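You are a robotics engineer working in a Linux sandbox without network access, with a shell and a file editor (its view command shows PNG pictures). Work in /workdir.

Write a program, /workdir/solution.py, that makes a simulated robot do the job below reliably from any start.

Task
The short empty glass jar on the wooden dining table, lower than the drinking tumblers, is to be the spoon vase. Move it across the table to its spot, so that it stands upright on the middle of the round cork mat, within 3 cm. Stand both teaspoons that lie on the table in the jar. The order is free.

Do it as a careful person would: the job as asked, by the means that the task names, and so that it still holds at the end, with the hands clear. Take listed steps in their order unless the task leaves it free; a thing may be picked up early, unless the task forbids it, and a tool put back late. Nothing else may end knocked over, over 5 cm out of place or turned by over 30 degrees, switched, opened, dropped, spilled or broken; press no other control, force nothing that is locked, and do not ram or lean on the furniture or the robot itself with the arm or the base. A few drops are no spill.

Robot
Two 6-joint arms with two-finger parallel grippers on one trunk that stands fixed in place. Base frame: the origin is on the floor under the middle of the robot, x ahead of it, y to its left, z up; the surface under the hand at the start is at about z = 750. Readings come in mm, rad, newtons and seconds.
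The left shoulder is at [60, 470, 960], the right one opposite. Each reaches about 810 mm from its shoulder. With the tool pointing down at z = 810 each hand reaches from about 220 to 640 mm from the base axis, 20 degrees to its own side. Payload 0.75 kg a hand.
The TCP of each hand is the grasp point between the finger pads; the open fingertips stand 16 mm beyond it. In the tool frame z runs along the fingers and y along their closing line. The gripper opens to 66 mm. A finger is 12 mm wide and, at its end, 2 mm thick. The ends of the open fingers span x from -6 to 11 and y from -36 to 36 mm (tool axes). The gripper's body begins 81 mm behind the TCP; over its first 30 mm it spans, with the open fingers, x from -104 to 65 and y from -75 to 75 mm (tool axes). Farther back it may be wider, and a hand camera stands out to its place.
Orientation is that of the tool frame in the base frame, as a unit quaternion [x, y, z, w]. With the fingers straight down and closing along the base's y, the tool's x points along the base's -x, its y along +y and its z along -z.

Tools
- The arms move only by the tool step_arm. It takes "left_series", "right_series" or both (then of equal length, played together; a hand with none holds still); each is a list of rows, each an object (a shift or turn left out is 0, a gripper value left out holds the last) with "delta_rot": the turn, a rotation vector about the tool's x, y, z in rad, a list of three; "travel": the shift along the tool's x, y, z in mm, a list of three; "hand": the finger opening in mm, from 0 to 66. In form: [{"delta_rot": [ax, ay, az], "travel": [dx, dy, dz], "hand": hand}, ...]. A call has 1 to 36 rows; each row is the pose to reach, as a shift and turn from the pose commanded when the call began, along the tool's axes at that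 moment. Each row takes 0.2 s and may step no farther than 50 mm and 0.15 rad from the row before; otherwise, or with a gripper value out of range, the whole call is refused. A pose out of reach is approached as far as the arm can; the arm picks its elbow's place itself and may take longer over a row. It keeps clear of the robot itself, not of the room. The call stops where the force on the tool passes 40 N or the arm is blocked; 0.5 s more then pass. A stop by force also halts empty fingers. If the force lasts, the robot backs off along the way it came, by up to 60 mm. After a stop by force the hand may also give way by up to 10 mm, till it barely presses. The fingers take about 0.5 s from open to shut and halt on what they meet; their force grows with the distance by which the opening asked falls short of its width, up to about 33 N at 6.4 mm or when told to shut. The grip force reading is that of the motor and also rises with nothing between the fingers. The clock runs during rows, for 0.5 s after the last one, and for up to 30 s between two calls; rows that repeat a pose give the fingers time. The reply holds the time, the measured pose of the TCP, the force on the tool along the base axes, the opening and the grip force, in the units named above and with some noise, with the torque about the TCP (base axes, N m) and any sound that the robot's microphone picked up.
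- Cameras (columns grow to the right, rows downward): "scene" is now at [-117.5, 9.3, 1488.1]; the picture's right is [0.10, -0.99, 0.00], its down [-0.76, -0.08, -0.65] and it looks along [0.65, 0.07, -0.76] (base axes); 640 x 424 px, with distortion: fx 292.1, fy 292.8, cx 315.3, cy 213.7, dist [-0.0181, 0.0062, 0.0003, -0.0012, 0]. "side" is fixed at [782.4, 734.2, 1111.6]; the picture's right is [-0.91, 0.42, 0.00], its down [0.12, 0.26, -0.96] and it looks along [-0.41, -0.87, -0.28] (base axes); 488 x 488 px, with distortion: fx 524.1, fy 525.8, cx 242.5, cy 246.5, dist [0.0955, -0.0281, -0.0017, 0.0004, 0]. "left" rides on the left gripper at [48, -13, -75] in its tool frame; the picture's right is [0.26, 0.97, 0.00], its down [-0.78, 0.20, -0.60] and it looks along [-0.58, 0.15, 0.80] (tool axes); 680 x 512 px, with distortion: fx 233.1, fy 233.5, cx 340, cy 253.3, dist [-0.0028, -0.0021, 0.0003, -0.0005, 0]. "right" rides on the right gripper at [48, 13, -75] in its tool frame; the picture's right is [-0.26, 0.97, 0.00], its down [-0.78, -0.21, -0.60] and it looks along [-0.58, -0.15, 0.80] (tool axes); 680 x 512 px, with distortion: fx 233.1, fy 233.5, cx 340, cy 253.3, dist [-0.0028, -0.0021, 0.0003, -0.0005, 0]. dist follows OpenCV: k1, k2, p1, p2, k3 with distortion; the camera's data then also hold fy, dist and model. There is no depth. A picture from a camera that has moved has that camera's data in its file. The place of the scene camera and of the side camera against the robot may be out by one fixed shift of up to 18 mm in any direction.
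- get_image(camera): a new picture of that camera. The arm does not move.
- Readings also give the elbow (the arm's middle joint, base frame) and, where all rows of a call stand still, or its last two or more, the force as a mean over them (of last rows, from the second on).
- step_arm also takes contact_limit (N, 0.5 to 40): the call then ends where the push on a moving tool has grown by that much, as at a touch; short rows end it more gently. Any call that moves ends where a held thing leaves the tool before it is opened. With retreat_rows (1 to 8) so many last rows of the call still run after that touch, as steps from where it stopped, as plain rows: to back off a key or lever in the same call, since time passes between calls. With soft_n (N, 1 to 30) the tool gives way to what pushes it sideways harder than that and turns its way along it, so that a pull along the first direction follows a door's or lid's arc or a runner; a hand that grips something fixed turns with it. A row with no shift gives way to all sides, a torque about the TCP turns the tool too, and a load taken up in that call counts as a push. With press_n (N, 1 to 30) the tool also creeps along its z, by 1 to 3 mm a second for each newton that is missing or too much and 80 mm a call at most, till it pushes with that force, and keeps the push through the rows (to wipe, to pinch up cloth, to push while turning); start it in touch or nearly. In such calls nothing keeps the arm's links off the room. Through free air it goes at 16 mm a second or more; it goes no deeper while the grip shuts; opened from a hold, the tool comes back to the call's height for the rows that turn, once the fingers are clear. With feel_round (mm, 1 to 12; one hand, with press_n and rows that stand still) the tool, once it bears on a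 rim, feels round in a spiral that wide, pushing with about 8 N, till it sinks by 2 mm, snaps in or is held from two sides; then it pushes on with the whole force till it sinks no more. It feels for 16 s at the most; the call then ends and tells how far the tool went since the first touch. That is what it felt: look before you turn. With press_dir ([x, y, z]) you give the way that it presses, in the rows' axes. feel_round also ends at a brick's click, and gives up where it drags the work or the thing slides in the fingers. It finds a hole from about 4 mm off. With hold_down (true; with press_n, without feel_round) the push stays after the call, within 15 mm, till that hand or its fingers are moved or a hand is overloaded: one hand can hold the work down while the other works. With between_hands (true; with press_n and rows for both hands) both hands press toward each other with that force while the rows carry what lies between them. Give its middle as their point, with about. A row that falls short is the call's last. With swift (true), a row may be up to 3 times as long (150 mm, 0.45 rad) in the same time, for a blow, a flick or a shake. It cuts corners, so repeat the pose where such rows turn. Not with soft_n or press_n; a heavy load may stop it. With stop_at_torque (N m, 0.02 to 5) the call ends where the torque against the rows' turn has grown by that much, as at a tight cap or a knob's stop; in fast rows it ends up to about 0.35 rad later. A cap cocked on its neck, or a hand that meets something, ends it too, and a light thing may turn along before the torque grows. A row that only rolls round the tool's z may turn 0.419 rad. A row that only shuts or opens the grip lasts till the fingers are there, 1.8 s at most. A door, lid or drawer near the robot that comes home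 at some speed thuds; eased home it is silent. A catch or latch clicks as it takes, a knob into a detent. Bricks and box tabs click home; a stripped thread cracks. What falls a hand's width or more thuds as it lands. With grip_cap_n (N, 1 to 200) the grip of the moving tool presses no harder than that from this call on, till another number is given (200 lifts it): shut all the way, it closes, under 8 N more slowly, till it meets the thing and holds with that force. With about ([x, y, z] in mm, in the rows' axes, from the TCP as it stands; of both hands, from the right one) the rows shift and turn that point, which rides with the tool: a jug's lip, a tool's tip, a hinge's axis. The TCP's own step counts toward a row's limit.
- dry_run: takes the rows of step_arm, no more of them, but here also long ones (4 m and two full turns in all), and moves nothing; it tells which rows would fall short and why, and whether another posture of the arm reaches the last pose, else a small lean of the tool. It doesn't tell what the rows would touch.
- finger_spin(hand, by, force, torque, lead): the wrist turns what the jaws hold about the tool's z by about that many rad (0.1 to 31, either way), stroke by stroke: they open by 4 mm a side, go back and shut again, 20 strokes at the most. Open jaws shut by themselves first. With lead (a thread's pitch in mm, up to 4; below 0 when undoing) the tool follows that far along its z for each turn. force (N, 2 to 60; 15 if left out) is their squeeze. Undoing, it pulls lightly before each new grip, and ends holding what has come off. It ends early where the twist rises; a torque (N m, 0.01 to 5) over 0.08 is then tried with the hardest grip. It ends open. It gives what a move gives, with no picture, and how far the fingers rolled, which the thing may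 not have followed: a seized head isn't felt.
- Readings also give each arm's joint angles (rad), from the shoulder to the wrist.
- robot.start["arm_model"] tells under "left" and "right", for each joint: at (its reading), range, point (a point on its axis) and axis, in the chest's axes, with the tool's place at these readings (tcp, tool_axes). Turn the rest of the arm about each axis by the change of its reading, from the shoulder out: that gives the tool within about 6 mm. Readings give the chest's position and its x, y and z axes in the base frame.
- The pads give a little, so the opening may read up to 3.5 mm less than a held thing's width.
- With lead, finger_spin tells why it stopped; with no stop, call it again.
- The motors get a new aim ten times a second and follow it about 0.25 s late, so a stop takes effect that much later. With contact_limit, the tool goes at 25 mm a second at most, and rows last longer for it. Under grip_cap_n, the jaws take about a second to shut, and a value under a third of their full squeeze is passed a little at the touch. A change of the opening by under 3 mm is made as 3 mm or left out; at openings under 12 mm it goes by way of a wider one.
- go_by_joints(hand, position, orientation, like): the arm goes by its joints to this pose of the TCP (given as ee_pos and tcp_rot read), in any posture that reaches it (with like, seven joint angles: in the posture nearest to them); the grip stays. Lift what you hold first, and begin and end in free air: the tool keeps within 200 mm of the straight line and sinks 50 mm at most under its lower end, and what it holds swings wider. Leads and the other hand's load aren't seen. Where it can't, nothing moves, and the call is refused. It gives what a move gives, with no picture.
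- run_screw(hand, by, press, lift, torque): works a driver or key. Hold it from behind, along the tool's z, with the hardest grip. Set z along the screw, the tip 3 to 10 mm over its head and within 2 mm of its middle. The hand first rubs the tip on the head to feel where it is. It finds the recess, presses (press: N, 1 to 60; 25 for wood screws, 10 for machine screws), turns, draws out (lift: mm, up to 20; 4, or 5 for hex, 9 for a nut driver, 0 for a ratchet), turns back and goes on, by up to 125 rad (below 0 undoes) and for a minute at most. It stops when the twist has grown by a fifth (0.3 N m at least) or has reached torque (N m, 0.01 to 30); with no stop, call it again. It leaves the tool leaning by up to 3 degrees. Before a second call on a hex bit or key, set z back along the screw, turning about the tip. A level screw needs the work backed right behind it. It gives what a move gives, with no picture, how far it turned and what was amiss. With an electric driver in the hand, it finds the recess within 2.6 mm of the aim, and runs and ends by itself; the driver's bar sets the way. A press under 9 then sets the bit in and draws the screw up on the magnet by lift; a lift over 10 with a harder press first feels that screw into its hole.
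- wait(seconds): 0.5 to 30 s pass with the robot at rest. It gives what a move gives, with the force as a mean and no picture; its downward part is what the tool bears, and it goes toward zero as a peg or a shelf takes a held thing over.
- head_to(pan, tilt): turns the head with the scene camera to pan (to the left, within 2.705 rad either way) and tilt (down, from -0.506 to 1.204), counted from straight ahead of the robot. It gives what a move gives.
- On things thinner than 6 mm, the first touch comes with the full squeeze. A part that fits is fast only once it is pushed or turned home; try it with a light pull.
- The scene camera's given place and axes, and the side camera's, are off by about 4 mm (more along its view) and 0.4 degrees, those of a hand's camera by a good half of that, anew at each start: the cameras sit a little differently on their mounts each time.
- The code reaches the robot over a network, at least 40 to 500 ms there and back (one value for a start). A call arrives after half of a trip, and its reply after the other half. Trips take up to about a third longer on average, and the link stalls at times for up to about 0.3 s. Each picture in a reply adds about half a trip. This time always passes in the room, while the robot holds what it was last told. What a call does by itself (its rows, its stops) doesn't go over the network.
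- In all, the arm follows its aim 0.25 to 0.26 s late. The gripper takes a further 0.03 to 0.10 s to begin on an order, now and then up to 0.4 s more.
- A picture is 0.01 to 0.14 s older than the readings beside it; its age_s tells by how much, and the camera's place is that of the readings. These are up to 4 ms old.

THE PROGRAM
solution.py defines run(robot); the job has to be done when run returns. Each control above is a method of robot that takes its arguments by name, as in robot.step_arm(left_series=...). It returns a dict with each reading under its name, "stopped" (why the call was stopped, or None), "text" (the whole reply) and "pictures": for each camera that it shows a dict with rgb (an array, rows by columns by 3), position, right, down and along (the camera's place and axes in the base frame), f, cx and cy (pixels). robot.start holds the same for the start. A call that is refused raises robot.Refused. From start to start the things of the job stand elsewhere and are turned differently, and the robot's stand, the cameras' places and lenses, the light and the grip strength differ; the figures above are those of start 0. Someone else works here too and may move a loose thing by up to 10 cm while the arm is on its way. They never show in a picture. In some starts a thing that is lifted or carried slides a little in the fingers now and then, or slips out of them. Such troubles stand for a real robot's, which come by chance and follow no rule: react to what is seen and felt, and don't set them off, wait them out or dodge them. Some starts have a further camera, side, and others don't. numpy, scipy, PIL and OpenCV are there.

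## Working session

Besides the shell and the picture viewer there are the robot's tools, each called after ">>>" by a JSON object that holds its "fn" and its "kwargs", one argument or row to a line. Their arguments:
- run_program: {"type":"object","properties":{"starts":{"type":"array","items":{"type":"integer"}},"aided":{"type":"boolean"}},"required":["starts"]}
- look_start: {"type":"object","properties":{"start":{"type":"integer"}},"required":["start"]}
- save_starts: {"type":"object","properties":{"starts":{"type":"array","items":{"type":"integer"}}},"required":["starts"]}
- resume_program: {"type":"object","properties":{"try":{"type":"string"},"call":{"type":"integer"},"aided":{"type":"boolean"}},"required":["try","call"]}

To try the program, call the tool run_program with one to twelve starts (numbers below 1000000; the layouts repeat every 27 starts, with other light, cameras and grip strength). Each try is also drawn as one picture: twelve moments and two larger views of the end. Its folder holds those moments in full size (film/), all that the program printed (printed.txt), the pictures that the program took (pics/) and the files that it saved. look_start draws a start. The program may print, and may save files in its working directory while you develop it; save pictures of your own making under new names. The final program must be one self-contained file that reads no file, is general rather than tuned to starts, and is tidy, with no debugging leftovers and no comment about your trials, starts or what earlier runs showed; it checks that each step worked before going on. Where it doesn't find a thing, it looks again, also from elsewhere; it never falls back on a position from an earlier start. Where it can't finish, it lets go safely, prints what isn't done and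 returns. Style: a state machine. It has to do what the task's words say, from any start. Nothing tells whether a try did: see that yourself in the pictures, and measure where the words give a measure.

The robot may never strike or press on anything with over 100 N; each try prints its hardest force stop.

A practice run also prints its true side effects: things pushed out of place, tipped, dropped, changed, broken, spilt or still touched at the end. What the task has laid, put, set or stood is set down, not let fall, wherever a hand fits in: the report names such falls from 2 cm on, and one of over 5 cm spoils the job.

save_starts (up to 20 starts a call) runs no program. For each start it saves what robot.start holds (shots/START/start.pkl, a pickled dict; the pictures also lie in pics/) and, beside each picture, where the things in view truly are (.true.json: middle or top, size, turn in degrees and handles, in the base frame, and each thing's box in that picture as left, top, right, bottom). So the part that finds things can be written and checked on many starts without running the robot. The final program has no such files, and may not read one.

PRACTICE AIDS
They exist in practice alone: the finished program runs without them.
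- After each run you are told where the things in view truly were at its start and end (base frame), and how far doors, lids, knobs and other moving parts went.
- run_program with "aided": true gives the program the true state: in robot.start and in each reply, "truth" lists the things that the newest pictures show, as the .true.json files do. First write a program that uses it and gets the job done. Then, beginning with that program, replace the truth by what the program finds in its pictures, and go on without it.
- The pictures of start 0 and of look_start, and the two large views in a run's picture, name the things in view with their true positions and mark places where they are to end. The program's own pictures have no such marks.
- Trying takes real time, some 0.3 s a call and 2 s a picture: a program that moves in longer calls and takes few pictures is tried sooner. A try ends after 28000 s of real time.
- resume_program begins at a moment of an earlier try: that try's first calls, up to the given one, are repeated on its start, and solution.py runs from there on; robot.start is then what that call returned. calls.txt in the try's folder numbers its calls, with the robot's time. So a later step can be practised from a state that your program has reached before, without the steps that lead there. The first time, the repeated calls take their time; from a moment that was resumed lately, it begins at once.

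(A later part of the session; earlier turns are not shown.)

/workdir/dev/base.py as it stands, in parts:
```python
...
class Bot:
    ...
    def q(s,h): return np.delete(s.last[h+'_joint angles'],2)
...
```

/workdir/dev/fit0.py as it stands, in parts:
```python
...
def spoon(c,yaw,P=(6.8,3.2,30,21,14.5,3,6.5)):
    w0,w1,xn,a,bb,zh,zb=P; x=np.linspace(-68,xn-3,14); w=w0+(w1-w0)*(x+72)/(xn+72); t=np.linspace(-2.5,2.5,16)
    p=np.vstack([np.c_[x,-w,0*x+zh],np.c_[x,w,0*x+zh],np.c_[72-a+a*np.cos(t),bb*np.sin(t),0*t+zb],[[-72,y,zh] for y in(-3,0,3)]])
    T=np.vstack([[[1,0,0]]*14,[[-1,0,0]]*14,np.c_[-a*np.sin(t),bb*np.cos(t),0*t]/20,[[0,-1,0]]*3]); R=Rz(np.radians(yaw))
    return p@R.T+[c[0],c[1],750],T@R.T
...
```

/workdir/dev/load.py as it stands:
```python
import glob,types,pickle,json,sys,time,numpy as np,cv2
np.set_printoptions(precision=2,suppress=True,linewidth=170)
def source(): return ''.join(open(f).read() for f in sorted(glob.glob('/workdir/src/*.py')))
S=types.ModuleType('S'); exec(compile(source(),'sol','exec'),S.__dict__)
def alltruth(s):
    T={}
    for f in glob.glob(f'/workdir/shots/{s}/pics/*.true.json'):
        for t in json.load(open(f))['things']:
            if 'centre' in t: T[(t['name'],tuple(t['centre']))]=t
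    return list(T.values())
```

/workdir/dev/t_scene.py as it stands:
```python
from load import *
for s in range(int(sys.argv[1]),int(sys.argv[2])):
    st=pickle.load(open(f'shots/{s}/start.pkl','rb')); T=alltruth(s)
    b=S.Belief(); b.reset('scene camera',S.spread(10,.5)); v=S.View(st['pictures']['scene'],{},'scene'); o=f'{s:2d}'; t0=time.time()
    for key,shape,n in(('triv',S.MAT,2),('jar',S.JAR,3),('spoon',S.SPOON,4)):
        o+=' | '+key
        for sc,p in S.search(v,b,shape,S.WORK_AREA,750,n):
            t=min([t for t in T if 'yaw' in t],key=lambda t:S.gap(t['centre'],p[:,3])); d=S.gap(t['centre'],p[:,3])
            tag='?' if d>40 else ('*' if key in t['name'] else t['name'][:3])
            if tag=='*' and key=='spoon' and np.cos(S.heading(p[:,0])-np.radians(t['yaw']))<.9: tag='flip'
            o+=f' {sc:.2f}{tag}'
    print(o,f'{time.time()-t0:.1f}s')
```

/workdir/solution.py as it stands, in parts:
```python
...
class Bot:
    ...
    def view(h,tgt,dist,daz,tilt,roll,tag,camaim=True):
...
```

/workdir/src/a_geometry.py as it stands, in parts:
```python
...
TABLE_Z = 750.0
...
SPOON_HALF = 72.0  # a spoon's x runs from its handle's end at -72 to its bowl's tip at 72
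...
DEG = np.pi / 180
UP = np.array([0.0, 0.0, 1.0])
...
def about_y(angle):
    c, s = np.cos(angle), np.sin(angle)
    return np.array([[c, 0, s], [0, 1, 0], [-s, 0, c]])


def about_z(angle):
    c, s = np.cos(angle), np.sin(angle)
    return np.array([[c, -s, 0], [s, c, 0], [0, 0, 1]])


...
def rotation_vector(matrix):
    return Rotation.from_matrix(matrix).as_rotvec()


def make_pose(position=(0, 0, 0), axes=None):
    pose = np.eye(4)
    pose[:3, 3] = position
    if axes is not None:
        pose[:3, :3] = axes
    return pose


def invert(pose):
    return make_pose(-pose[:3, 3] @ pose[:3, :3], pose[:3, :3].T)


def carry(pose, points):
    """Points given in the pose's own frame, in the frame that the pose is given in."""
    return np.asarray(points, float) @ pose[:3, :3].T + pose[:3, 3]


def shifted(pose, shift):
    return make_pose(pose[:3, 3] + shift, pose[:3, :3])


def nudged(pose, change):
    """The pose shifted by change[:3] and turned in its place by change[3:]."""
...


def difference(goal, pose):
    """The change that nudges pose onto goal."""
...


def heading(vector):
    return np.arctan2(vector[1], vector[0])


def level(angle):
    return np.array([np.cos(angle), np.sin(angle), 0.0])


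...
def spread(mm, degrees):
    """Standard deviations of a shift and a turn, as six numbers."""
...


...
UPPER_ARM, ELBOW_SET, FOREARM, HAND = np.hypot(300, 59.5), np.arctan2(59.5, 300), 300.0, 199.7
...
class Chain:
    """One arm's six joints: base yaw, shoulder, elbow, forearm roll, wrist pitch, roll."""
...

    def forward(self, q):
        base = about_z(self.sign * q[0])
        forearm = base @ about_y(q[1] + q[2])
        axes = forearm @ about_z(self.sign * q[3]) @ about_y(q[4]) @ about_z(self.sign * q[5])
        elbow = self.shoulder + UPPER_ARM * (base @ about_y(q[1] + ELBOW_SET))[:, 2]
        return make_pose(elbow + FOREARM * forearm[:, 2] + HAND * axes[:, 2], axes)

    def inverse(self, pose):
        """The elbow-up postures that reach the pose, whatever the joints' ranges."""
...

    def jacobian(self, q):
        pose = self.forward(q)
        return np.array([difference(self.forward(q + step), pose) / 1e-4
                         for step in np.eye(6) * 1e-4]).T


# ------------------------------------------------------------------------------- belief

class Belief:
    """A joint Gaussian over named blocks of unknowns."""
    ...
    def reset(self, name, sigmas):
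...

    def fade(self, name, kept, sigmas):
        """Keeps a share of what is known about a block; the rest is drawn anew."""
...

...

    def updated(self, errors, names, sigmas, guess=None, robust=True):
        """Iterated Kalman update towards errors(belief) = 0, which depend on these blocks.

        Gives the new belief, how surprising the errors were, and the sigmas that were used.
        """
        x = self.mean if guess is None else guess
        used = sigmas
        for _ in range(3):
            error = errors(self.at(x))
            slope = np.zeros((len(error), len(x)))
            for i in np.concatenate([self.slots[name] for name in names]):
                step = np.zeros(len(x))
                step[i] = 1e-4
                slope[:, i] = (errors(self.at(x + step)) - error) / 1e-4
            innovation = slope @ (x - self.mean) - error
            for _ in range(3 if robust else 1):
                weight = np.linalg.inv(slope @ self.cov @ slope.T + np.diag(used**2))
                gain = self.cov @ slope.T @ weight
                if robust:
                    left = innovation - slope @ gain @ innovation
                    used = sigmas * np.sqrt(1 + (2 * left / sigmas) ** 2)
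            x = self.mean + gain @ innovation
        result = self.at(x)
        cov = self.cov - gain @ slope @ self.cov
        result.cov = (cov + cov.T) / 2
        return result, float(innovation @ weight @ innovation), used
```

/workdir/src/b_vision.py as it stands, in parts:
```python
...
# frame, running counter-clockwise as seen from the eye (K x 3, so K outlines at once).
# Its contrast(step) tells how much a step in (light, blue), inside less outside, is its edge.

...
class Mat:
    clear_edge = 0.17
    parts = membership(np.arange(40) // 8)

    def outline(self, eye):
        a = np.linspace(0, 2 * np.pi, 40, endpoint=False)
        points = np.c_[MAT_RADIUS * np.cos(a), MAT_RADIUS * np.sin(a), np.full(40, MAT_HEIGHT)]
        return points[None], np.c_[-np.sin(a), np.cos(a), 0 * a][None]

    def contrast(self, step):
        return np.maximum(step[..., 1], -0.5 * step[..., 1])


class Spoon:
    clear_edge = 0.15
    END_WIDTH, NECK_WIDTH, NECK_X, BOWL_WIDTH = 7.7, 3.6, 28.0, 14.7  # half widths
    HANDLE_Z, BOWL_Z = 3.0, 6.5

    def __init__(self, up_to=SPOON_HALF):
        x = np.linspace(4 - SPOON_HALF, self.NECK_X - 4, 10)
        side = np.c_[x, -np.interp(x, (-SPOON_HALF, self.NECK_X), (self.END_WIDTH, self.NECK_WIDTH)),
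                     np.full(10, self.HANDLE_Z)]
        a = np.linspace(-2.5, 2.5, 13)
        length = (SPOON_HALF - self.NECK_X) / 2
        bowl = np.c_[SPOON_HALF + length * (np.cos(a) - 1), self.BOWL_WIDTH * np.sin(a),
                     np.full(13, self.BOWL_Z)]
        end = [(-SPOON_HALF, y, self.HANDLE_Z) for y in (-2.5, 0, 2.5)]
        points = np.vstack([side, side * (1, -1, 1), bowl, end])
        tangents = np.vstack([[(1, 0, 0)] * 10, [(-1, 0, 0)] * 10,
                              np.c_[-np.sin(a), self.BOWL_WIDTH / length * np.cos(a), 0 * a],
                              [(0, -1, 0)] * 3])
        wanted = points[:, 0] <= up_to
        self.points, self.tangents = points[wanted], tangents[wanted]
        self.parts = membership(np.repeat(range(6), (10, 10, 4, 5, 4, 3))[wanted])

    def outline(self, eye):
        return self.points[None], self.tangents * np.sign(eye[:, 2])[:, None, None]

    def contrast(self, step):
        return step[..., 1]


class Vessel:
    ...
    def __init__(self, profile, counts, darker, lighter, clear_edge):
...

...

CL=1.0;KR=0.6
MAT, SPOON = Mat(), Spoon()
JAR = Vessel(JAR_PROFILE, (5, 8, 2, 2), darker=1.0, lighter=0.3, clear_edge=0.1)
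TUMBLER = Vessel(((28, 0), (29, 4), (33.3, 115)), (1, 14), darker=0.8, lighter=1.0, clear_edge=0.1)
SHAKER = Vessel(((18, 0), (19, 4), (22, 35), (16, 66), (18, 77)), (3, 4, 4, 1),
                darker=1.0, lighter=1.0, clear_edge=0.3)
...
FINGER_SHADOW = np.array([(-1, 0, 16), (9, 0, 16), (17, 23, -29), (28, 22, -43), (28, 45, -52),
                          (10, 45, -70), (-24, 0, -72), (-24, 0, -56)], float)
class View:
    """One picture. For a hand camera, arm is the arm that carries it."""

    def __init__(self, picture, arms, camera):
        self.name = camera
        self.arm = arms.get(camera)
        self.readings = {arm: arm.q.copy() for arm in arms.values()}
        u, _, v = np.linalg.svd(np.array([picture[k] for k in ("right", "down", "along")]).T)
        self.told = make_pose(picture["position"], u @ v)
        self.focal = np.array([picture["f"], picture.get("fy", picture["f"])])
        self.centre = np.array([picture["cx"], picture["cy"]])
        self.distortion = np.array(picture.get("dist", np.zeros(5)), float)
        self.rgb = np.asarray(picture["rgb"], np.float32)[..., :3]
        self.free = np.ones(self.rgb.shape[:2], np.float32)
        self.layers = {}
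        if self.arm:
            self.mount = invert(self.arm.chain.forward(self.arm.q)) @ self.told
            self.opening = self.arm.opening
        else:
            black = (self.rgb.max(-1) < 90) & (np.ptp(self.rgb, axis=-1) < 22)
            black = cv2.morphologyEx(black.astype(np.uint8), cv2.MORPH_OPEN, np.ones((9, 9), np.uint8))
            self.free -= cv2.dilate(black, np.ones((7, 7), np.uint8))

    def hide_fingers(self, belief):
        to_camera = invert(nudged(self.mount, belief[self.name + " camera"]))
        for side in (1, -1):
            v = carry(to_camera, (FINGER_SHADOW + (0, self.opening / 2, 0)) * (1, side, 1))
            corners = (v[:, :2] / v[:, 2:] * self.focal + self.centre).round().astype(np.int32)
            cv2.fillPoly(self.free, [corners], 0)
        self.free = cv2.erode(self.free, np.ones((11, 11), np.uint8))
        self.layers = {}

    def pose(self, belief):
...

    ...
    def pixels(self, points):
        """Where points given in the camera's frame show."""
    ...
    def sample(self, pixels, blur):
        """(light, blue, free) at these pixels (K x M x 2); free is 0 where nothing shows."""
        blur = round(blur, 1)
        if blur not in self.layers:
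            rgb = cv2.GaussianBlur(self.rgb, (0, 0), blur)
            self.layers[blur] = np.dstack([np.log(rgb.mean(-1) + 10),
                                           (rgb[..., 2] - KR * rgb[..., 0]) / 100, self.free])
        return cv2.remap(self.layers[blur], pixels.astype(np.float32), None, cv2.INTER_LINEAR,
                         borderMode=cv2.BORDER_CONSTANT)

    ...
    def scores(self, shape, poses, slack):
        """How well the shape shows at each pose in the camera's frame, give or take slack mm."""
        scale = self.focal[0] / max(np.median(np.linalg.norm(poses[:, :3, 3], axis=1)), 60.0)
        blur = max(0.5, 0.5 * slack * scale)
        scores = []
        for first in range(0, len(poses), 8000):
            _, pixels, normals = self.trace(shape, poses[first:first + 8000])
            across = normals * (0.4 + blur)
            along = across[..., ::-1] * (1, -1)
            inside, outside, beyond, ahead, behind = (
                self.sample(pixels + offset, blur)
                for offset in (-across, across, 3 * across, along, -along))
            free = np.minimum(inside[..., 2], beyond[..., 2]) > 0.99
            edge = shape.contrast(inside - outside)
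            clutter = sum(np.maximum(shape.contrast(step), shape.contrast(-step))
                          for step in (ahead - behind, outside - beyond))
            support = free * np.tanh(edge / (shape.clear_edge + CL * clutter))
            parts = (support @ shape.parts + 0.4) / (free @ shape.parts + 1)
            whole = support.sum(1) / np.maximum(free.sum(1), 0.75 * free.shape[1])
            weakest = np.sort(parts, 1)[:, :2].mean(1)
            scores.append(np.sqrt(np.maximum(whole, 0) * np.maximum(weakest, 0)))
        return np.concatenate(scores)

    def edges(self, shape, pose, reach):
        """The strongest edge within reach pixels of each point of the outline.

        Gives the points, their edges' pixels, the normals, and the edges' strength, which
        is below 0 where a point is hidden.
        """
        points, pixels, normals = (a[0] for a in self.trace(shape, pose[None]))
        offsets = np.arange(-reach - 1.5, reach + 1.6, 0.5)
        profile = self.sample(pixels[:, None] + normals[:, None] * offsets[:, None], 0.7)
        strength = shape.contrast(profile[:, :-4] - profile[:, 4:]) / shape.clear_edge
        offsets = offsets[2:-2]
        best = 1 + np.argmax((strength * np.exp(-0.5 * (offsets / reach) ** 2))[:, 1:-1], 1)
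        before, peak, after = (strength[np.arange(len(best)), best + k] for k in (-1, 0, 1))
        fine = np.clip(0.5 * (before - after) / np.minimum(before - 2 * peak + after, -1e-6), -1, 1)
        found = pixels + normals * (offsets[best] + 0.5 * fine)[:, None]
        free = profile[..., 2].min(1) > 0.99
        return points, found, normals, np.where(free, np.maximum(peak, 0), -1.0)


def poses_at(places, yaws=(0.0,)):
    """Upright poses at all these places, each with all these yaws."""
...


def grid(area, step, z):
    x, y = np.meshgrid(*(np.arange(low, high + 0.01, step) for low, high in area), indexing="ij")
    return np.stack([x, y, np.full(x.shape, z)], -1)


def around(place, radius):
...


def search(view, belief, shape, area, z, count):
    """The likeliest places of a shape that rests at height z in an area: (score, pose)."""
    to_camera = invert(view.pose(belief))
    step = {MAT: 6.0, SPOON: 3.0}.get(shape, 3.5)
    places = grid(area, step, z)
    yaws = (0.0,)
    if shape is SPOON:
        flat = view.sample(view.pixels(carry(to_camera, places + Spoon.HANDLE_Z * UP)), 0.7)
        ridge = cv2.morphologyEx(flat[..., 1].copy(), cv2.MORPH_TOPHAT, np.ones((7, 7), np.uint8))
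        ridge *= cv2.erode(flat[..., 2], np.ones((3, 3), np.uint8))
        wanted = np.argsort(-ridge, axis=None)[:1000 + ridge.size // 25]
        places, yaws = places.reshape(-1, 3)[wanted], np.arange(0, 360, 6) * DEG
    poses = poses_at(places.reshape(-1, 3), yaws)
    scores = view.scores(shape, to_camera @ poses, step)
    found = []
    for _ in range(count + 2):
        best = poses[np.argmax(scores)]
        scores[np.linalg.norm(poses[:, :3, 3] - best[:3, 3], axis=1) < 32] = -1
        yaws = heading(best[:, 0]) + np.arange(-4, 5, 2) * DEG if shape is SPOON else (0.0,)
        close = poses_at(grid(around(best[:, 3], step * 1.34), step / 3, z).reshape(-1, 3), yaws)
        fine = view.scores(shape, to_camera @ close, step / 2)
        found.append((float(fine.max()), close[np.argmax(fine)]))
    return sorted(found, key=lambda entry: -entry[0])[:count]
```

View /workdir/v/a.jpg

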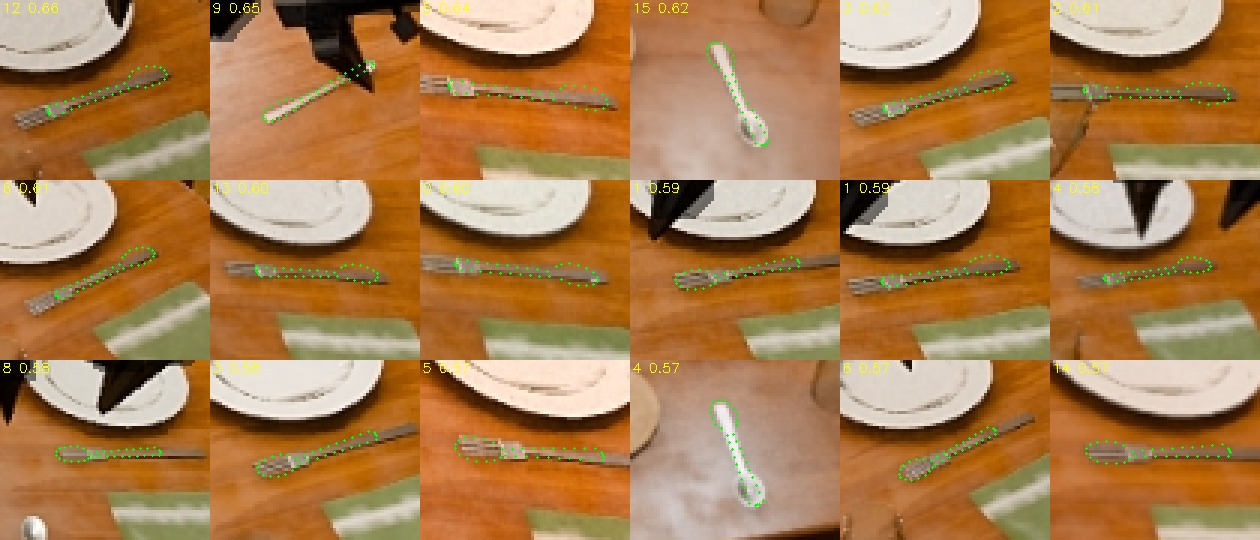

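```bash
cd /workdir; python3 - <<'E'
s=open('src/a_geometry.py').read()
s=s.replace('''    def updated(self, errors''','''    def released(self, name, value, sigmas):
        """A copy in which all that is known of a block is that it lies near value."""
        other = copy.deepcopy(self)
        other.reset(name, sigmas)
        other.mean[other.slots[name]] = value
        return other

    def adopt(self, other):
        self.mean, self.cov = other.mean, other.cov

    def updated(self, errors''')
s=s.replace('''def heading(vector):''','''def between(start, goal, mm, rad):
    """Poses from start (left out) to goal, in steps of at most this size."""
    change = difference(goal, start)
    count = 1 + int(max(np.linalg.norm(change[:3]) / mm, np.linalg.norm(change[3:]) / rad))
    return [nudged(start, change * k / count) for k in range(1, count + 1)]


def heading(vector):''')
s=s.replace('''    def forward(self, q):
        base = about_z(self.sign * q[0])
        forearm = base @ about_y(q[1] + q[2])
        axes = forearm @ about_z(self.sign * q[3]) @ about_y(q[4]) @ about_z(self.sign * q[5])
        elbow = self.shoulder + UPPER_ARM * (base @ about_y(q[1] + ELBOW_SET))[:, 2]
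        return make_pose(elbow + FOREARM * forearm[:, 2] + HAND * axes[:, 2], axes)
''','''    def elbow(self, q):
        slope = q[1] + ELBOW_SET
        return self.shoulder + UPPER_ARM * (np.sin(slope) * level(self.sign * q[0])
                                            + np.cos(slope) * UP)

    def forward(self, q):
        forearm = about_z(self.sign * q[0]) @ about_y(q[1] + q[2])
        axes = forearm @ about_z(self.sign * q[3]) @ about_y(q[4]) @ about_z(self.sign * q[5])
        return make_pose(self.elbow(q) + FOREARM * forearm[:, 2] + HAND * axes[:, 2], axes)
''')
i=s.index('\n    def jacobian'); j=s.index('\n\n# ------------------------------------------------------------------------------- belief')
s=s[:i]+s[j:]
open('src/a_geometry.py','w').write(s)

s=open('src/b_vision.py').read()
s=s.replace("CL=1.0;KR=0.6\n","").replace("KR * rgb","0.65 * rgb").replace("CL * clutter","clutter")
s=s.replace("clear_edge = 0.15\n    END","clear_edge = 0.1\n    END").replace("clear_edge = 0.17","clear_edge = 0.12")
s=s.replace("def __init__(self, up_to=SPOON_HALF):\n","def __init__(self, first=-SPOON_HALF, reversed_edge=-1.0):\n        self.reversed_edge = reversed_edge\n")
s=s.replace("wanted = points[:, 0] <= up_to","wanted = points[:, 0] >= first")
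s=s.replace("        return step[..., 1]\n","        return np.maximum(step[..., 1], -self.reversed_edge * step[..., 1])\n")
s=s.replace("MAT, SPOON = Mat(), Spoon()\n","MAT, SPOON = Mat(), Spoon()\nHELD_SPOON = Spoon(first=-36.0, reversed_edge=0.4)\nSTANDING_SPOON = Spoon(reversed_edge=0.4)\n")
i=s.index('def search(')
s=s[:i]+'''def runs_on(view, pose):
    """Whether a piece of cutlery, at this pose in the camera's frame, is longer than a spoon."""
    probes = [[(x, y, Spoon.HANDLE_Z) for y in (-20, -3, 0, 3, 20)] for x in (-88, 88)]
    blue, free = np.moveaxis(view.sample(view.pixels(carry(pose, probes)), 0.7)[..., 1:], -1, 0)
    ridge = blue[:, 1:-1].max(1) - np.maximum(blue[:, 0], blue[:, -1])
    return bool(np.any(ridge * free.min(1) > 1.5 * SPOON.clear_edge))


def search(view, belief, shape, area, count, floor):
    """The likeliest places of a shape that rests in an area, as (score, pose), best first.

    floor gives the height of the surface at places.
    """
    to_camera = invert(view.pose(belief))
    step = {MAT: 6.0, SPOON: 3.0}.get(shape, 3.5)
    places, yaws, turns = grid(area, step, floor), (0.0,), np.zeros(1)
    if shape is SPOON:
        flat = view.sample(view.pixels(carry(to_camera, places + Spoon.HANDLE_Z * UP)), 0.7)
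        ridge = cv2.morphologyEx(flat[..., 1].copy(), cv2.MORPH_TOPHAT, np.ones((7, 7), np.uint8))
        ridge *= cv2.erode(flat[..., 2], np.ones((3, 3), np.uint8))
        places = places.reshape(-1, 3)[np.argsort(-ridge, axis=None)[:500 + ridge.size // 20]]
        yaws, turns = np.arange(0, 360, 6) * DEG, np.add.outer((0, 180), range(-4, 5, 2)) * DEG
    poses = poses_at(places.reshape(-1, 3), yaws)
    scores = view.scores(shape, to_camera @ poses, step)
    found = []
    for _ in range(count + 3):
        best = poses[np.argmax(scores)]
        scores[np.linalg.norm(poses[:, :3, 3] - best[:3, 3], axis=1) < 32] = -1
        close = poses_at(grid(around(best[:, 3], 2 * step), step / 3, floor).reshape(-1, 3),
                         heading(best[:, 0]) + turns.ravel())
        fine = view.scores(shape, to_camera @ close, step / 2)
        best = close[np.argmax(fine)]
        if not (shape is SPOON and runs_on(view, to_camera @ best)):
            found.append((float(fine.max()), best))
    return sorted(found, key=lambda entry: -entry[0])[:count]
'''
s=s.replace('''def grid(area, step, z):
    x, y = np.meshgrid(*(np.arange(low, high + 0.01, step) for low, high in area), indexing="ij")
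    return np.stack([x, y, np.full(x.shape, z)], -1)
''','''def bare_table(x, y):
    return np.full(np.shape(x), TABLE_Z)


def grid(area, step, floor):
    x, y = np.meshgrid(*(np.arange(low, high + 0.01, step) for low, high in area), indexing="ij")
    return np.stack([x, y, floor(x, y)], -1)
''')
open('src/b_vision.py','w').write(s)
s=open('dev/t_scene.py').read()
s=s.replace("S.WORK_AREA,750,n)","S.WORK_AREA,n,S.bare_table)").replace("('spoon',S.SPOON,4))","('spoon',S.SPOON,3),('shak',S.SHAKER,4),('tumb',S.TUMBLER,2))").replace("('jar',S.JAR,3)","('jar',S.JAR,2)")
open('dev/t_scene.py','w').write(s)
E
python3 -c "
import sys; sys.path.insert(0,'dev')
from load import *
print(sorted({t['name'] for s in range(30) for t in alltruth(s)}))"
(python3 dev/t_scene.py 0 14 > /tmp/o1 &  python3 dev/t_scene.py 14 27 > /tmp/o2; wait); cat /tmp/o1 /tmp/o2 | sed 's/0\././g'
```

```text
['cork trivet', 'empty jelly jar', 'fork', 'napkin', 'pepper shaker', 'salt shaker', 'supper plate', 'teaspoon', 'window stand']
 0 | triv .73* .37? | jar .67* .52? | spoon .78* .60flip .51? | shak .70? .61? .58? .54? | tumb .47? .46emp 3.9s
 1 | triv .81* .40? | jar .51* .51? | spoon .83* .82* .50? | shak .74? .52? .52? .52? | tumb .53emp .52? 3.8s
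 2 | triv .73* .39? | jar .68* .45? | spoon .77* .67* .50? | shak .82* .47* .43? .42? | tumb .58? .55? 6.4s
 3 | triv .63* .44? | jar .75* .45pep | spoon .80* .55flip .50? | shak .79* .48* .47? .45? | tumb .48emp .45? 7.3s
 4 | triv .59* .44? | jar .78* .50pep | spoon .77* .57flip .51? | shak .78* .66? .50? .49? | tumb .57? .50? 6.6s
 5 | triv .83* .36? | jar .56* .40? | spoon .84* .76* .47? | shak .62? .56? .52? .46? | tumb .59? .52? 6.5s
 6 | triv .51* .42? | jar .73* .42pep | spoon .80* .80* .51? | shak .78* .50* .46? .40* | tumb .54? .52emp 6.4s
 7 | triv .78* .42? | jar .65* .49? | spoon .75* .73* .49? | shak .79? .50? .50? .50? | tumb .59? .56? 6.4s
 8 | triv .77* .42? | jar .71* .52? | spoon .82* .70* .51? | shak .72? .62? .54? .53? | tumb .54? .53? 6.4s
 9 | triv .79* .43? | jar .61* .50? | spoon .71* .65flip .54? | shak .65? .58? .53? .52? | tumb .64? .61? 7.7s
10 | triv .52* .45? | jar .75* .44? | spoon .79* .67* .53? | shak .79* .57? .50? .45tea | tumb .67? .62? 6.1s
11 | triv .70* .38? | jar .55? .48* | spoon .76* | shak .69? .50? .48? .43? | tumb .53? .48? 6.3s
12 | triv .45? .40* | jar .74* .40? | spoon .85* .83* .51? | shak .75* .54? .45? .45? | tumb .55? .46? 3.2s
13 | triv .75* .40? | jar .72* .43? | spoon .79* .61* | shak .83* .66? .51? .48* | tumb .49? .47? 3.2s
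14 | triv .76* .37? | jar .48? .44? | spoon .77* .70* .47? | shak .68? .48? .48? .42? | tumb .55? .47? 8.1s
15 | triv .70* .41? | jar .68* .52? | spoon .79* .63flip .48? | shak .74? .53? .49? .49? | tumb .55? .51? 6.2s
16 | triv .67* .40? | jar .71* .57pep | spoon .74* .60* | shak .80* .62? .57? .54* | tumb .52? .51pep 5.7s
17 | triv .73* .44? | jar .66* .56? | spoon .81* .64flip .52? | shak .80* .67? .56? .56? | tumb .56? .52? 5.2s
18 | triv .74* .41? | jar .68* .49? | spoon .81* .78* .49? | shak .67? .50? .42? .40? | tumb .71? .58? 5.7s
19 | triv .48* .43? | jar .70* .58pep | spoon .79* .57* .50? | shak .69* .63? .54* .48? | tumb .65? .62? 5.3s
20 | triv .79* .40? | jar .59* .53? | spoon .75* .72* .49? | shak .70? .56? .47? .45? | tumb .53? .48? 6.8s
21 | triv .44? .39? | jar .57* .46pep | spoon .78* .73* .53? | shak .80* .63? .53? .50? | tumb .66? .47? 6.7s
22 | triv .55* .40? | jar .66* .42? | spoon .81* .64* .49? | shak .83* .51? .47* .46? | tumb .73? .56? 5.8s
23 | triv .46? .43* | jar .62* .54? | spoon .77* .69flip .51? | shak .75* .58? .57? .51? | tumb .67? .59? 2.8s
24 | triv .58* .38? | jar .66* .43? | spoon .78* .76* .50? | shak .74? .57? .51? .50? | tumb .53? .46? 3.6s
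25 | triv .58* .43? | jar .66* .46pep | spoon .81* .52* .50? | shak .82* .50* .48? .45? | tumb .48? .46emp 5.8s
26 | triv .45* .41? | jar .70* .49pep | spoon .81* .69* .50? | shak .71* .59? .58? .55? | tumb .54? .50? 6.0s
```

```bash
cd /workdir; python3 - <<'E'
s=open('src/b_vision.py').read()
s=s.replace('''            self.layers[blur] = np.dstack([np.log(rgb.mean(-1) + 10),
                                           (rgb[..., 2] - 0.65 * rgb[..., 0]) / 100, self.free])''','''            red, green, blue = np.moveaxis(rgb, -1, 0)
            self.layers[blur] = np.dstack([np.log(rgb.mean(-1) + 10), (blue - 0.65 * red) / 100,
                                           np.log((green + 15) / (red + 15)), self.free])''')
s=s.replace("(light, blue, free)","(light, steel, cork, free)").replace("(light, blue)","(light, steel, cork)")
s=s.replace("np.minimum(inside[..., 2], beyond[..., 2])","np.minimum(inside[..., 3], beyond[..., 3])").replace("profile[..., 2].min(1)","profile[..., 3].min(1)").replace("cv2.erode(flat[..., 2]","cv2.erode(flat[..., 3]")
s=s.replace("""    blue, free = np.moveaxis(view.sample(view.pixels(carry(pose, probes)), 0.7)[..., 1:], -1, 0)
    ridge = blue[:, 1:-1].max(1) - np.maximum(blue[:, 0], blue[:, -1])""","""    _, steel, _, free = np.moveaxis(view.sample(view.pixels(carry(pose, probes)), 0.7), -1, 0)
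    ridge = steel[:, 1:-1].max(1) - np.maximum(steel[:, 0], steel[:, -1])""")
open('src/b_vision.py','w').write(s)
E
cat > dev/t_mat.py <<'E'
from load import *
V=[]
for s in range(30):
    st=pickle.load(open(f'shots/{s}/start.pkl','rb')); T=alltruth(s)
    V.append((S.View(st['pictures']['scene'],{},'scene'),[t for t in T if 'triv' in t['name']][0]))
b=S.Belief(); b.reset('scene camera',S.spread(10,.5))
for code in sys.argv[1:]:
    f,c=code.split(';'); S.Mat.contrast=eval('lambda s,x:'+f); S.Mat.clear_edge=float(c); tr=[];fp=[]
    for v,t in V:
        F=S.search(v,b,S.MAT,S.WORK_AREA,3,S.bare_table)
        tr.append(max([sc for sc,p in F if S.gap(p[:,3],t['centre'])<40]+[0])); fp.append(max([sc for sc,p in F if S.gap(p[:,3],t['centre'])>40]+[0]))
    print(code,'true',np.sort(tr)[:6],np.median(tr).round(2),'fp',np.sort(fp)[::-1][:4],'margin',np.sort(np.array(tr)-fp)[:4])
E
python3 dev/t_mat.py "x[...,2];.05" "x[...,2]+.3*x[...,0];.08" "np.maximum(x[...,2]+.3*x[...,0],-.5*x[...,1]);.08" & python3 dev/t_mat.py "np.maximum(x[...,2],0)+.4*np.abs(x[...,0]);.08" "x[...,2]-.25*x[...,1];.03" "x[...,2]-.2*x[...,1]+.2*x[...,0];.04"; wait
```

```text
x[...,2];.05 true [0.   0.   0.44 0.5  0.51 0.54] 0.7 fp [0.51 0.46 0.44 0.43] margin [-0.42 -0.39 -0.07  0.11]
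x[...,2]+.3*x[...,0];.08 true [0.36 0.36 0.41 0.44 0.55 0.6 ] 0.77 fp [0.44 0.43 0.4  0.4 ] margin [-0.03 -0.03  0.04  0.06]
np.maximum(x[...,2]+.3*x[...,0],-.5*x[...,1]);.08 true [0.47 0.48 0.53 0.59 0.61 0.62] 0.76 fp [0.42 0.42 0.42 0.41] margin [0.08 0.09 0.13 0.17]
np.maximum(x[...,2],0)+.4*np.abs(x[...,0]);.08 true [0.49 0.51 0.59 0.63 0.63 0.68] 0.79 fp [0.47 0.47 0.46 0.45] margin [0.04 0.06 0.12 0.21]
x[...,2]-.25*x[...,1];.03 true [0.44 0.45 0.53 0.53 0.54 0.56] 0.66 fp [0.44 0.44 0.44 0.43] margin [0.05 0.07 0.11 0.13]
x[...,2]-.2*x[...,1]+.2*x[...,0];.04 true [0.37 0.42 0.48 0.58 0.64 0.69] 0.8 fp [0.45 0.41 0.39 0.39] margin [-0.01  0.06  0.11  0.18]
```

```bash
cd /workdir; python3 - <<'E'
s=open('src/b_vision.py').read()
s=s.replace("        return np.maximum(step[..., 1], -0.5 * step[..., 1])","        return np.maximum(step[..., 2] + 0.3 * step[..., 0], -0.5 * step[..., 1])").replace("clear_edge = 0.12","clear_edge = 0.08")
s=s.replace("""            self.opening = self.arm.opening
""","""            self.hide_fingers(self.arm.belief)
""").replace("(FINGER_SHADOW + (0, self.opening / 2, 0))","(FINGER_SHADOW + (0, self.arm.opening / 2, 0))")
s=s.replace("""np.ones((11, 11), np.uint8))
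        self.layers = {}
""","""np.ones((11, 11), np.uint8))
""")
s=s.replace("def __init__(self, picture, arms, camera):","def __init__(self, picture, arms, camera, fingers_hide=True):")
s=s.replace("            self.hide_fingers(self.arm.belief)\n","            if fingers_hide:\n                self.hide_fingers(self.arm.belief)\n")
open('src/b_vision.py','w').write(s)
E
cat > src/c_things.py <<'E'


# ------------------------------------------------------------------------------- things

class Thing:
    """A thing whose pose is in the belief: in the base frame, or in the tool that holds it."""

    def __init__(self, name, shape):
        self.name, self.shape = name, shape
        self.origin = self.holder = None

    def put(self, belief, pose, sigmas, holder=None):
        self.origin, self.holder = pose, holder
        belief.reset(self.name, sigmas)

    def own_pose(self, belief):
        return nudged(self.origin, belief[self.name])

    def pose(self, belief, readings=None):
        if not self.holder:
            return self.own_pose(belief)
        return self.holder.tool(belief, readings and readings[self.holder]) @ self.own_pose(belief)

    def unknowns(self):
        return {self.name} | (self.holder.unknowns() if self.holder else set())


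class Match:
    """A shape's outline drawn onto the edges of a view; relative(belief) is its pose there."""

    def __init__(self, view, shape, relative, unknowns, prior, reaches=(6, 3, 2)):
        self.view, self.relative, self.unknowns = view, relative, sorted(unknowns)
        self.belief, self.quality, self.visible = prior, 0.0, 0.0
        for reach in reaches:
            pose = relative(self.belief)
            points, pixels, normals, strength = view.edges(shape, pose, reach)
            clear = strength > 0.6
            if clear.sum() < 6:
                return
            self.points, self.pixels, self.normals = points[clear], pixels[clear], normals[clear]
            scale = view.focal[0] / np.linalg.norm(carry(pose, self.points), axis=1)
            noise = np.hypot(0.6, 0.5 * scale)
            self.belief, self.surprise, self.sigmas = prior.updated(
                self.errors, self.unknowns, noise, self.belief.mean)
        self.visible = np.mean(strength >= 0)
        self.quality = np.sum(np.abs(self.errors(self.belief)) < 1.3 * noise) / np.sum(strength >= 0)

    def errors(self, belief):
        shown = self.view.pixels(carry(self.relative(belief), self.points))
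        return np.sum((shown - self.pixels) * self.normals, axis=1)

    def good(self):
        return self.visible > 0.3 and self.quality > 0.6


def track(belief, view, thing, near, looseness, shape=None):
    """Measures a thing that shows near this pose of its own. True if it is clearly there.

    If the view agrees with where the thing was, it teaches the hand's and the camera's
    errors as well. Otherwise the thing has moved, and its old place is forgotten.
    """
    def relative(state):
        return invert(view.pose(state)) @ thing.pose(state, view.readings)

    loose = belief.released(thing.name, difference(near, thing.origin), looseness)
    match = Match(view, shape or thing.shape, relative, view.unknowns() | thing.unknowns(), loose)
    if match.good():
        unmoved, surprise, _ = belief.updated(match.errors, match.unknowns, match.sigmas,
                                              match.belief.mean, robust=False)
        belief.adopt(unmoved if surprise < match.surprise + 16 else match.belief)
    return match.good()
E
cat > src/d_arm.py <<'E'


# --------------------------------------------------------------------------------- arms

JOINT_ERRORS = np.array([0.7, 0.7, 0.7, 2.0, 2.0, 2.0]) * DEG
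PLAY = spread(1.5, 0.35)  # what the joints' errors leave unexplained; it changes with posture
FULL_OPENING = 66.0

# Friction keeps a joint's reading off its aim, by at least this much as it rises or falls.
RISING_LAG = np.array([-2.5, 3.0, -1.0, -8.0, -3.5, -4.0]) / 1000
FALLING_LAG = np.array([3.0, 8.0, 12.0, 4.5, 5.5, 4.0]) / 1000
SAG_PER_REACH = np.array([0.0, 0.06, 0.0, 0.0, 0.0, 0.0]) / 1000

# Balls (x, y, z, radius) that cover a finger, with y from its pad, and the rest of the hand.
FINGER_BALLS = np.array([(4, 1, 11, 5), (4, 5, -3, 9), (4, 10, -20, 15), (2, 15, -48, 26)], float)
BODY_BALLS = np.array([(x, y, -100, 24) for x in (-84, -42, 0, 45) for y in (-55, -18, 18, 55)]
                      + [(52, 0, -80, 30), (0, 0, -150, 50), (0, 0, -200, 50)], float)
SPOON_BALLS = np.array([(x, 0, 3, 8) for x in range(-64, 30, 22)] + [(45, 0, 3, 15), (62, 0, 3, 11)],
                       float)


class Setback(Exception):
    """A step has not worked."""


class Arm:
    """Moves one hand to true poses, in spite of the joints' errors and friction."""

    def __init__(self, side, robot, belief, on_reply):
        self.side, self.robot, self.belief, self.on_reply = side, robot, belief, on_reply
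        self.chain = Chain(side)
        self.q = self.aim = self.opening = None
        self.load = np.zeros((0, 4))
        belief.reset(side + " joints", JOINT_ERRORS)
        belief.reset(side + " play", PLAY)
        belief.reset(side + " camera", spread(2.2, 0.3))

    def read(self, reply):
        q = np.delete(reply[self.side + "_joint angles"], 2)
        if self.q is None:
            self.aim = q
        else:
            self.belief.fade(self.side + " play", np.exp(-0.6 * np.linalg.norm(q - self.q)), PLAY)
        self.q, self.opening = q, max(reply[self.side + "_grip_width"], 0.0)

    def unknowns(self):
        return {self.side + " joints", self.side + " play"}

    def tool(self, belief=None, q=None):
        belief = belief or self.belief
        pose = self.chain.forward((self.q if q is None else q) + belief[self.side + " joints"])
        return nudged(pose, belief[self.side + " play"])

    def postures(self, pose):
        """The joint readings at which the tool truly has this pose."""
        found = self.chain.inverse(nudged(pose, -self.belief[self.side + " play"]))
        return [(q - self.belief[self.side + " joints"] + np.pi) % (2 * np.pi) - np.pi for q in found]

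    def courses(self, poses):
        """The ways through these poses that keep off the joints' ends, as (strain, postures)."""
        for course in map(np.array, zip(*map(self.postures, poses))):
            margin = min((course - JOINT_LOW).min(), (JOINT_HIGH - course).min())
            wrist = np.abs(course[:, 4]).min()
            if margin > 0.07 and wrist > 0.2 and np.abs(np.diff(course, axis=0)).max(initial=0) < 1.5:
                yield 0.1 / margin + 0.15 / wrist**2, course

    def room(self, q, obstacles, opening=FULL_OPENING):
        """The least distance of the arm and its load from upright cylinders (x, y, radius, top)."""
        finger = FINGER_BALLS + (0, opening / 2, 0, 0)
        balls = np.vstack([finger, finger * (1, -1, 1, 1), self.load, BODY_BALLS])
        tool = self.tool(q=q)
        centres = carry(tool, balls[:, :3])
        centres = np.vstack([centres, np.linspace(centres[-1], self.chain.elbow(q), 5)])
        radii = np.r_[balls[:, 3], np.full(5, 45.0)]
        x, y, radius, top = np.array(obstacles, float).reshape(-1, 4).T[..., None]
        beside = np.hypot(centres[:, 0] - x, centres[:, 1] - y) - radius
        above = centres[:, 2] - top
        away = np.where(np.minimum(beside, above) > 0, np.hypot(beside, above), np.maximum(beside, above))
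        return float((away - radii).min(initial=1e3))

    def lag_for(self, lag, start, goal):
        """The lag that the joints will have at goal, coming from start with this lag."""
        falling = FALLING_LAG + SAG_PER_REACH * gap(self.chain.forward(goal) @ (0, 0, -150, 1),
                                                    self.chain.shoulder)
        lag = np.where(goal > start + 0.001, np.minimum(lag, RISING_LAG), lag)
        return np.where(goal < start - 0.001, np.maximum(lag, falling), lag)

    def call(self, control, **arguments):
        try:
            reply = getattr(self.robot, control)(**arguments)
        except self.robot.Refused as refusal:
            raise Setback(f"the {self.side} arm refused a move: {refusal}") from refusal
        self.on_reply(reply)
        if reply["stopped"]:
            self.aim = self.q
            raise Setback(f"the {self.side} arm was stopped: {reply['stopped']}")

    def swing(self, goal):
        """Goes to a posture by the joints, in free air."""
        start = self.q
        lag = self.lag_for((RISING_LAG + FALLING_LAG) / 2, start, goal)
        for q in np.linspace(start, goal, 2 + int(np.abs(goal - start).max() / 1.3))[1:]:
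            aim = np.clip(q - lag, JOINT_LOW - (0, 0, 0.05, 0, 0, 0), JOINT_HIGH)
            pose = self.chain.forward(aim)
            self.call("go_by_joints", hand=self.side, position=pose[:3, 3].tolist(),
                      orientation=Rotation.from_matrix(pose[:3, :3]).as_quat().tolist(),
                      like=np.insert(aim, 2, 0.0).tolist())
            self.aim = aim

    def move(self, *goals, step=15.0):
        """Goes through poses on straight lines, step mm to a row."""
        pose, q, lag, aims = self.tool(), self.q, self.q - self.aim, [self.chain.forward(self.aim)]
        for goal in goals:
            for pose in between(pose, goal, step, 0.08):
                postures = self.postures(pose)
                if not postures:
                    raise Setback(f"the {self.side} arm cannot reach that far")
                posture = min(postures, key=lambda other: np.abs(other - q).max())
                lag = self.lag_for(lag, q, posture)
                q = np.where(np.abs(posture - q) > 0.001, posture, q)
                aims += between(aims[-1], self.chain.forward(q - lag), 30.0, 0.12)
        for first in range(0, len(aims) - 1, 35):
            back = invert(aims[first])
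            rows = [{"travel": row[:3, 3].tolist(), "delta_rot": rotation_vector(row[:3, :3]).tolist()}
                    for row in back @ np.array(aims[first + 1:first + 36])]
            self.call("step_arm", **{self.side + "_series": rows + rows[-1:]})
        self.aim = q - lag

    def miss(self, goal):
        return goal[:3, 3] - self.tool()[:3, 3]

    def settle(self, goal, tolerance=1.5, step=15.0):
        for _ in range(4):
            self.move(goal, step=step)
            if np.linalg.norm(self.miss(goal)) < tolerance:
                return

    def touch_down(self, goal, beyond):
        """Lowers the hand towards goal, and at most beyond mm farther, until it is borne."""
        for _ in range(20):
            height = self.tool()[2, 3]
            if height < goal[2, 3] - beyond:
                break
            self.move(shifted(goal, (height - 4 - goal[2, 3]) * UP))
            if self.tool()[2, 3] > height - 1.2 and height < goal[2, 3] + beyond:
                return True
        return False

    def grip(self, opening):
        self.call("step_arm", **{self.side + "_series": [{"hand": opening}] * 3})
E
```

```text
(no output)
```

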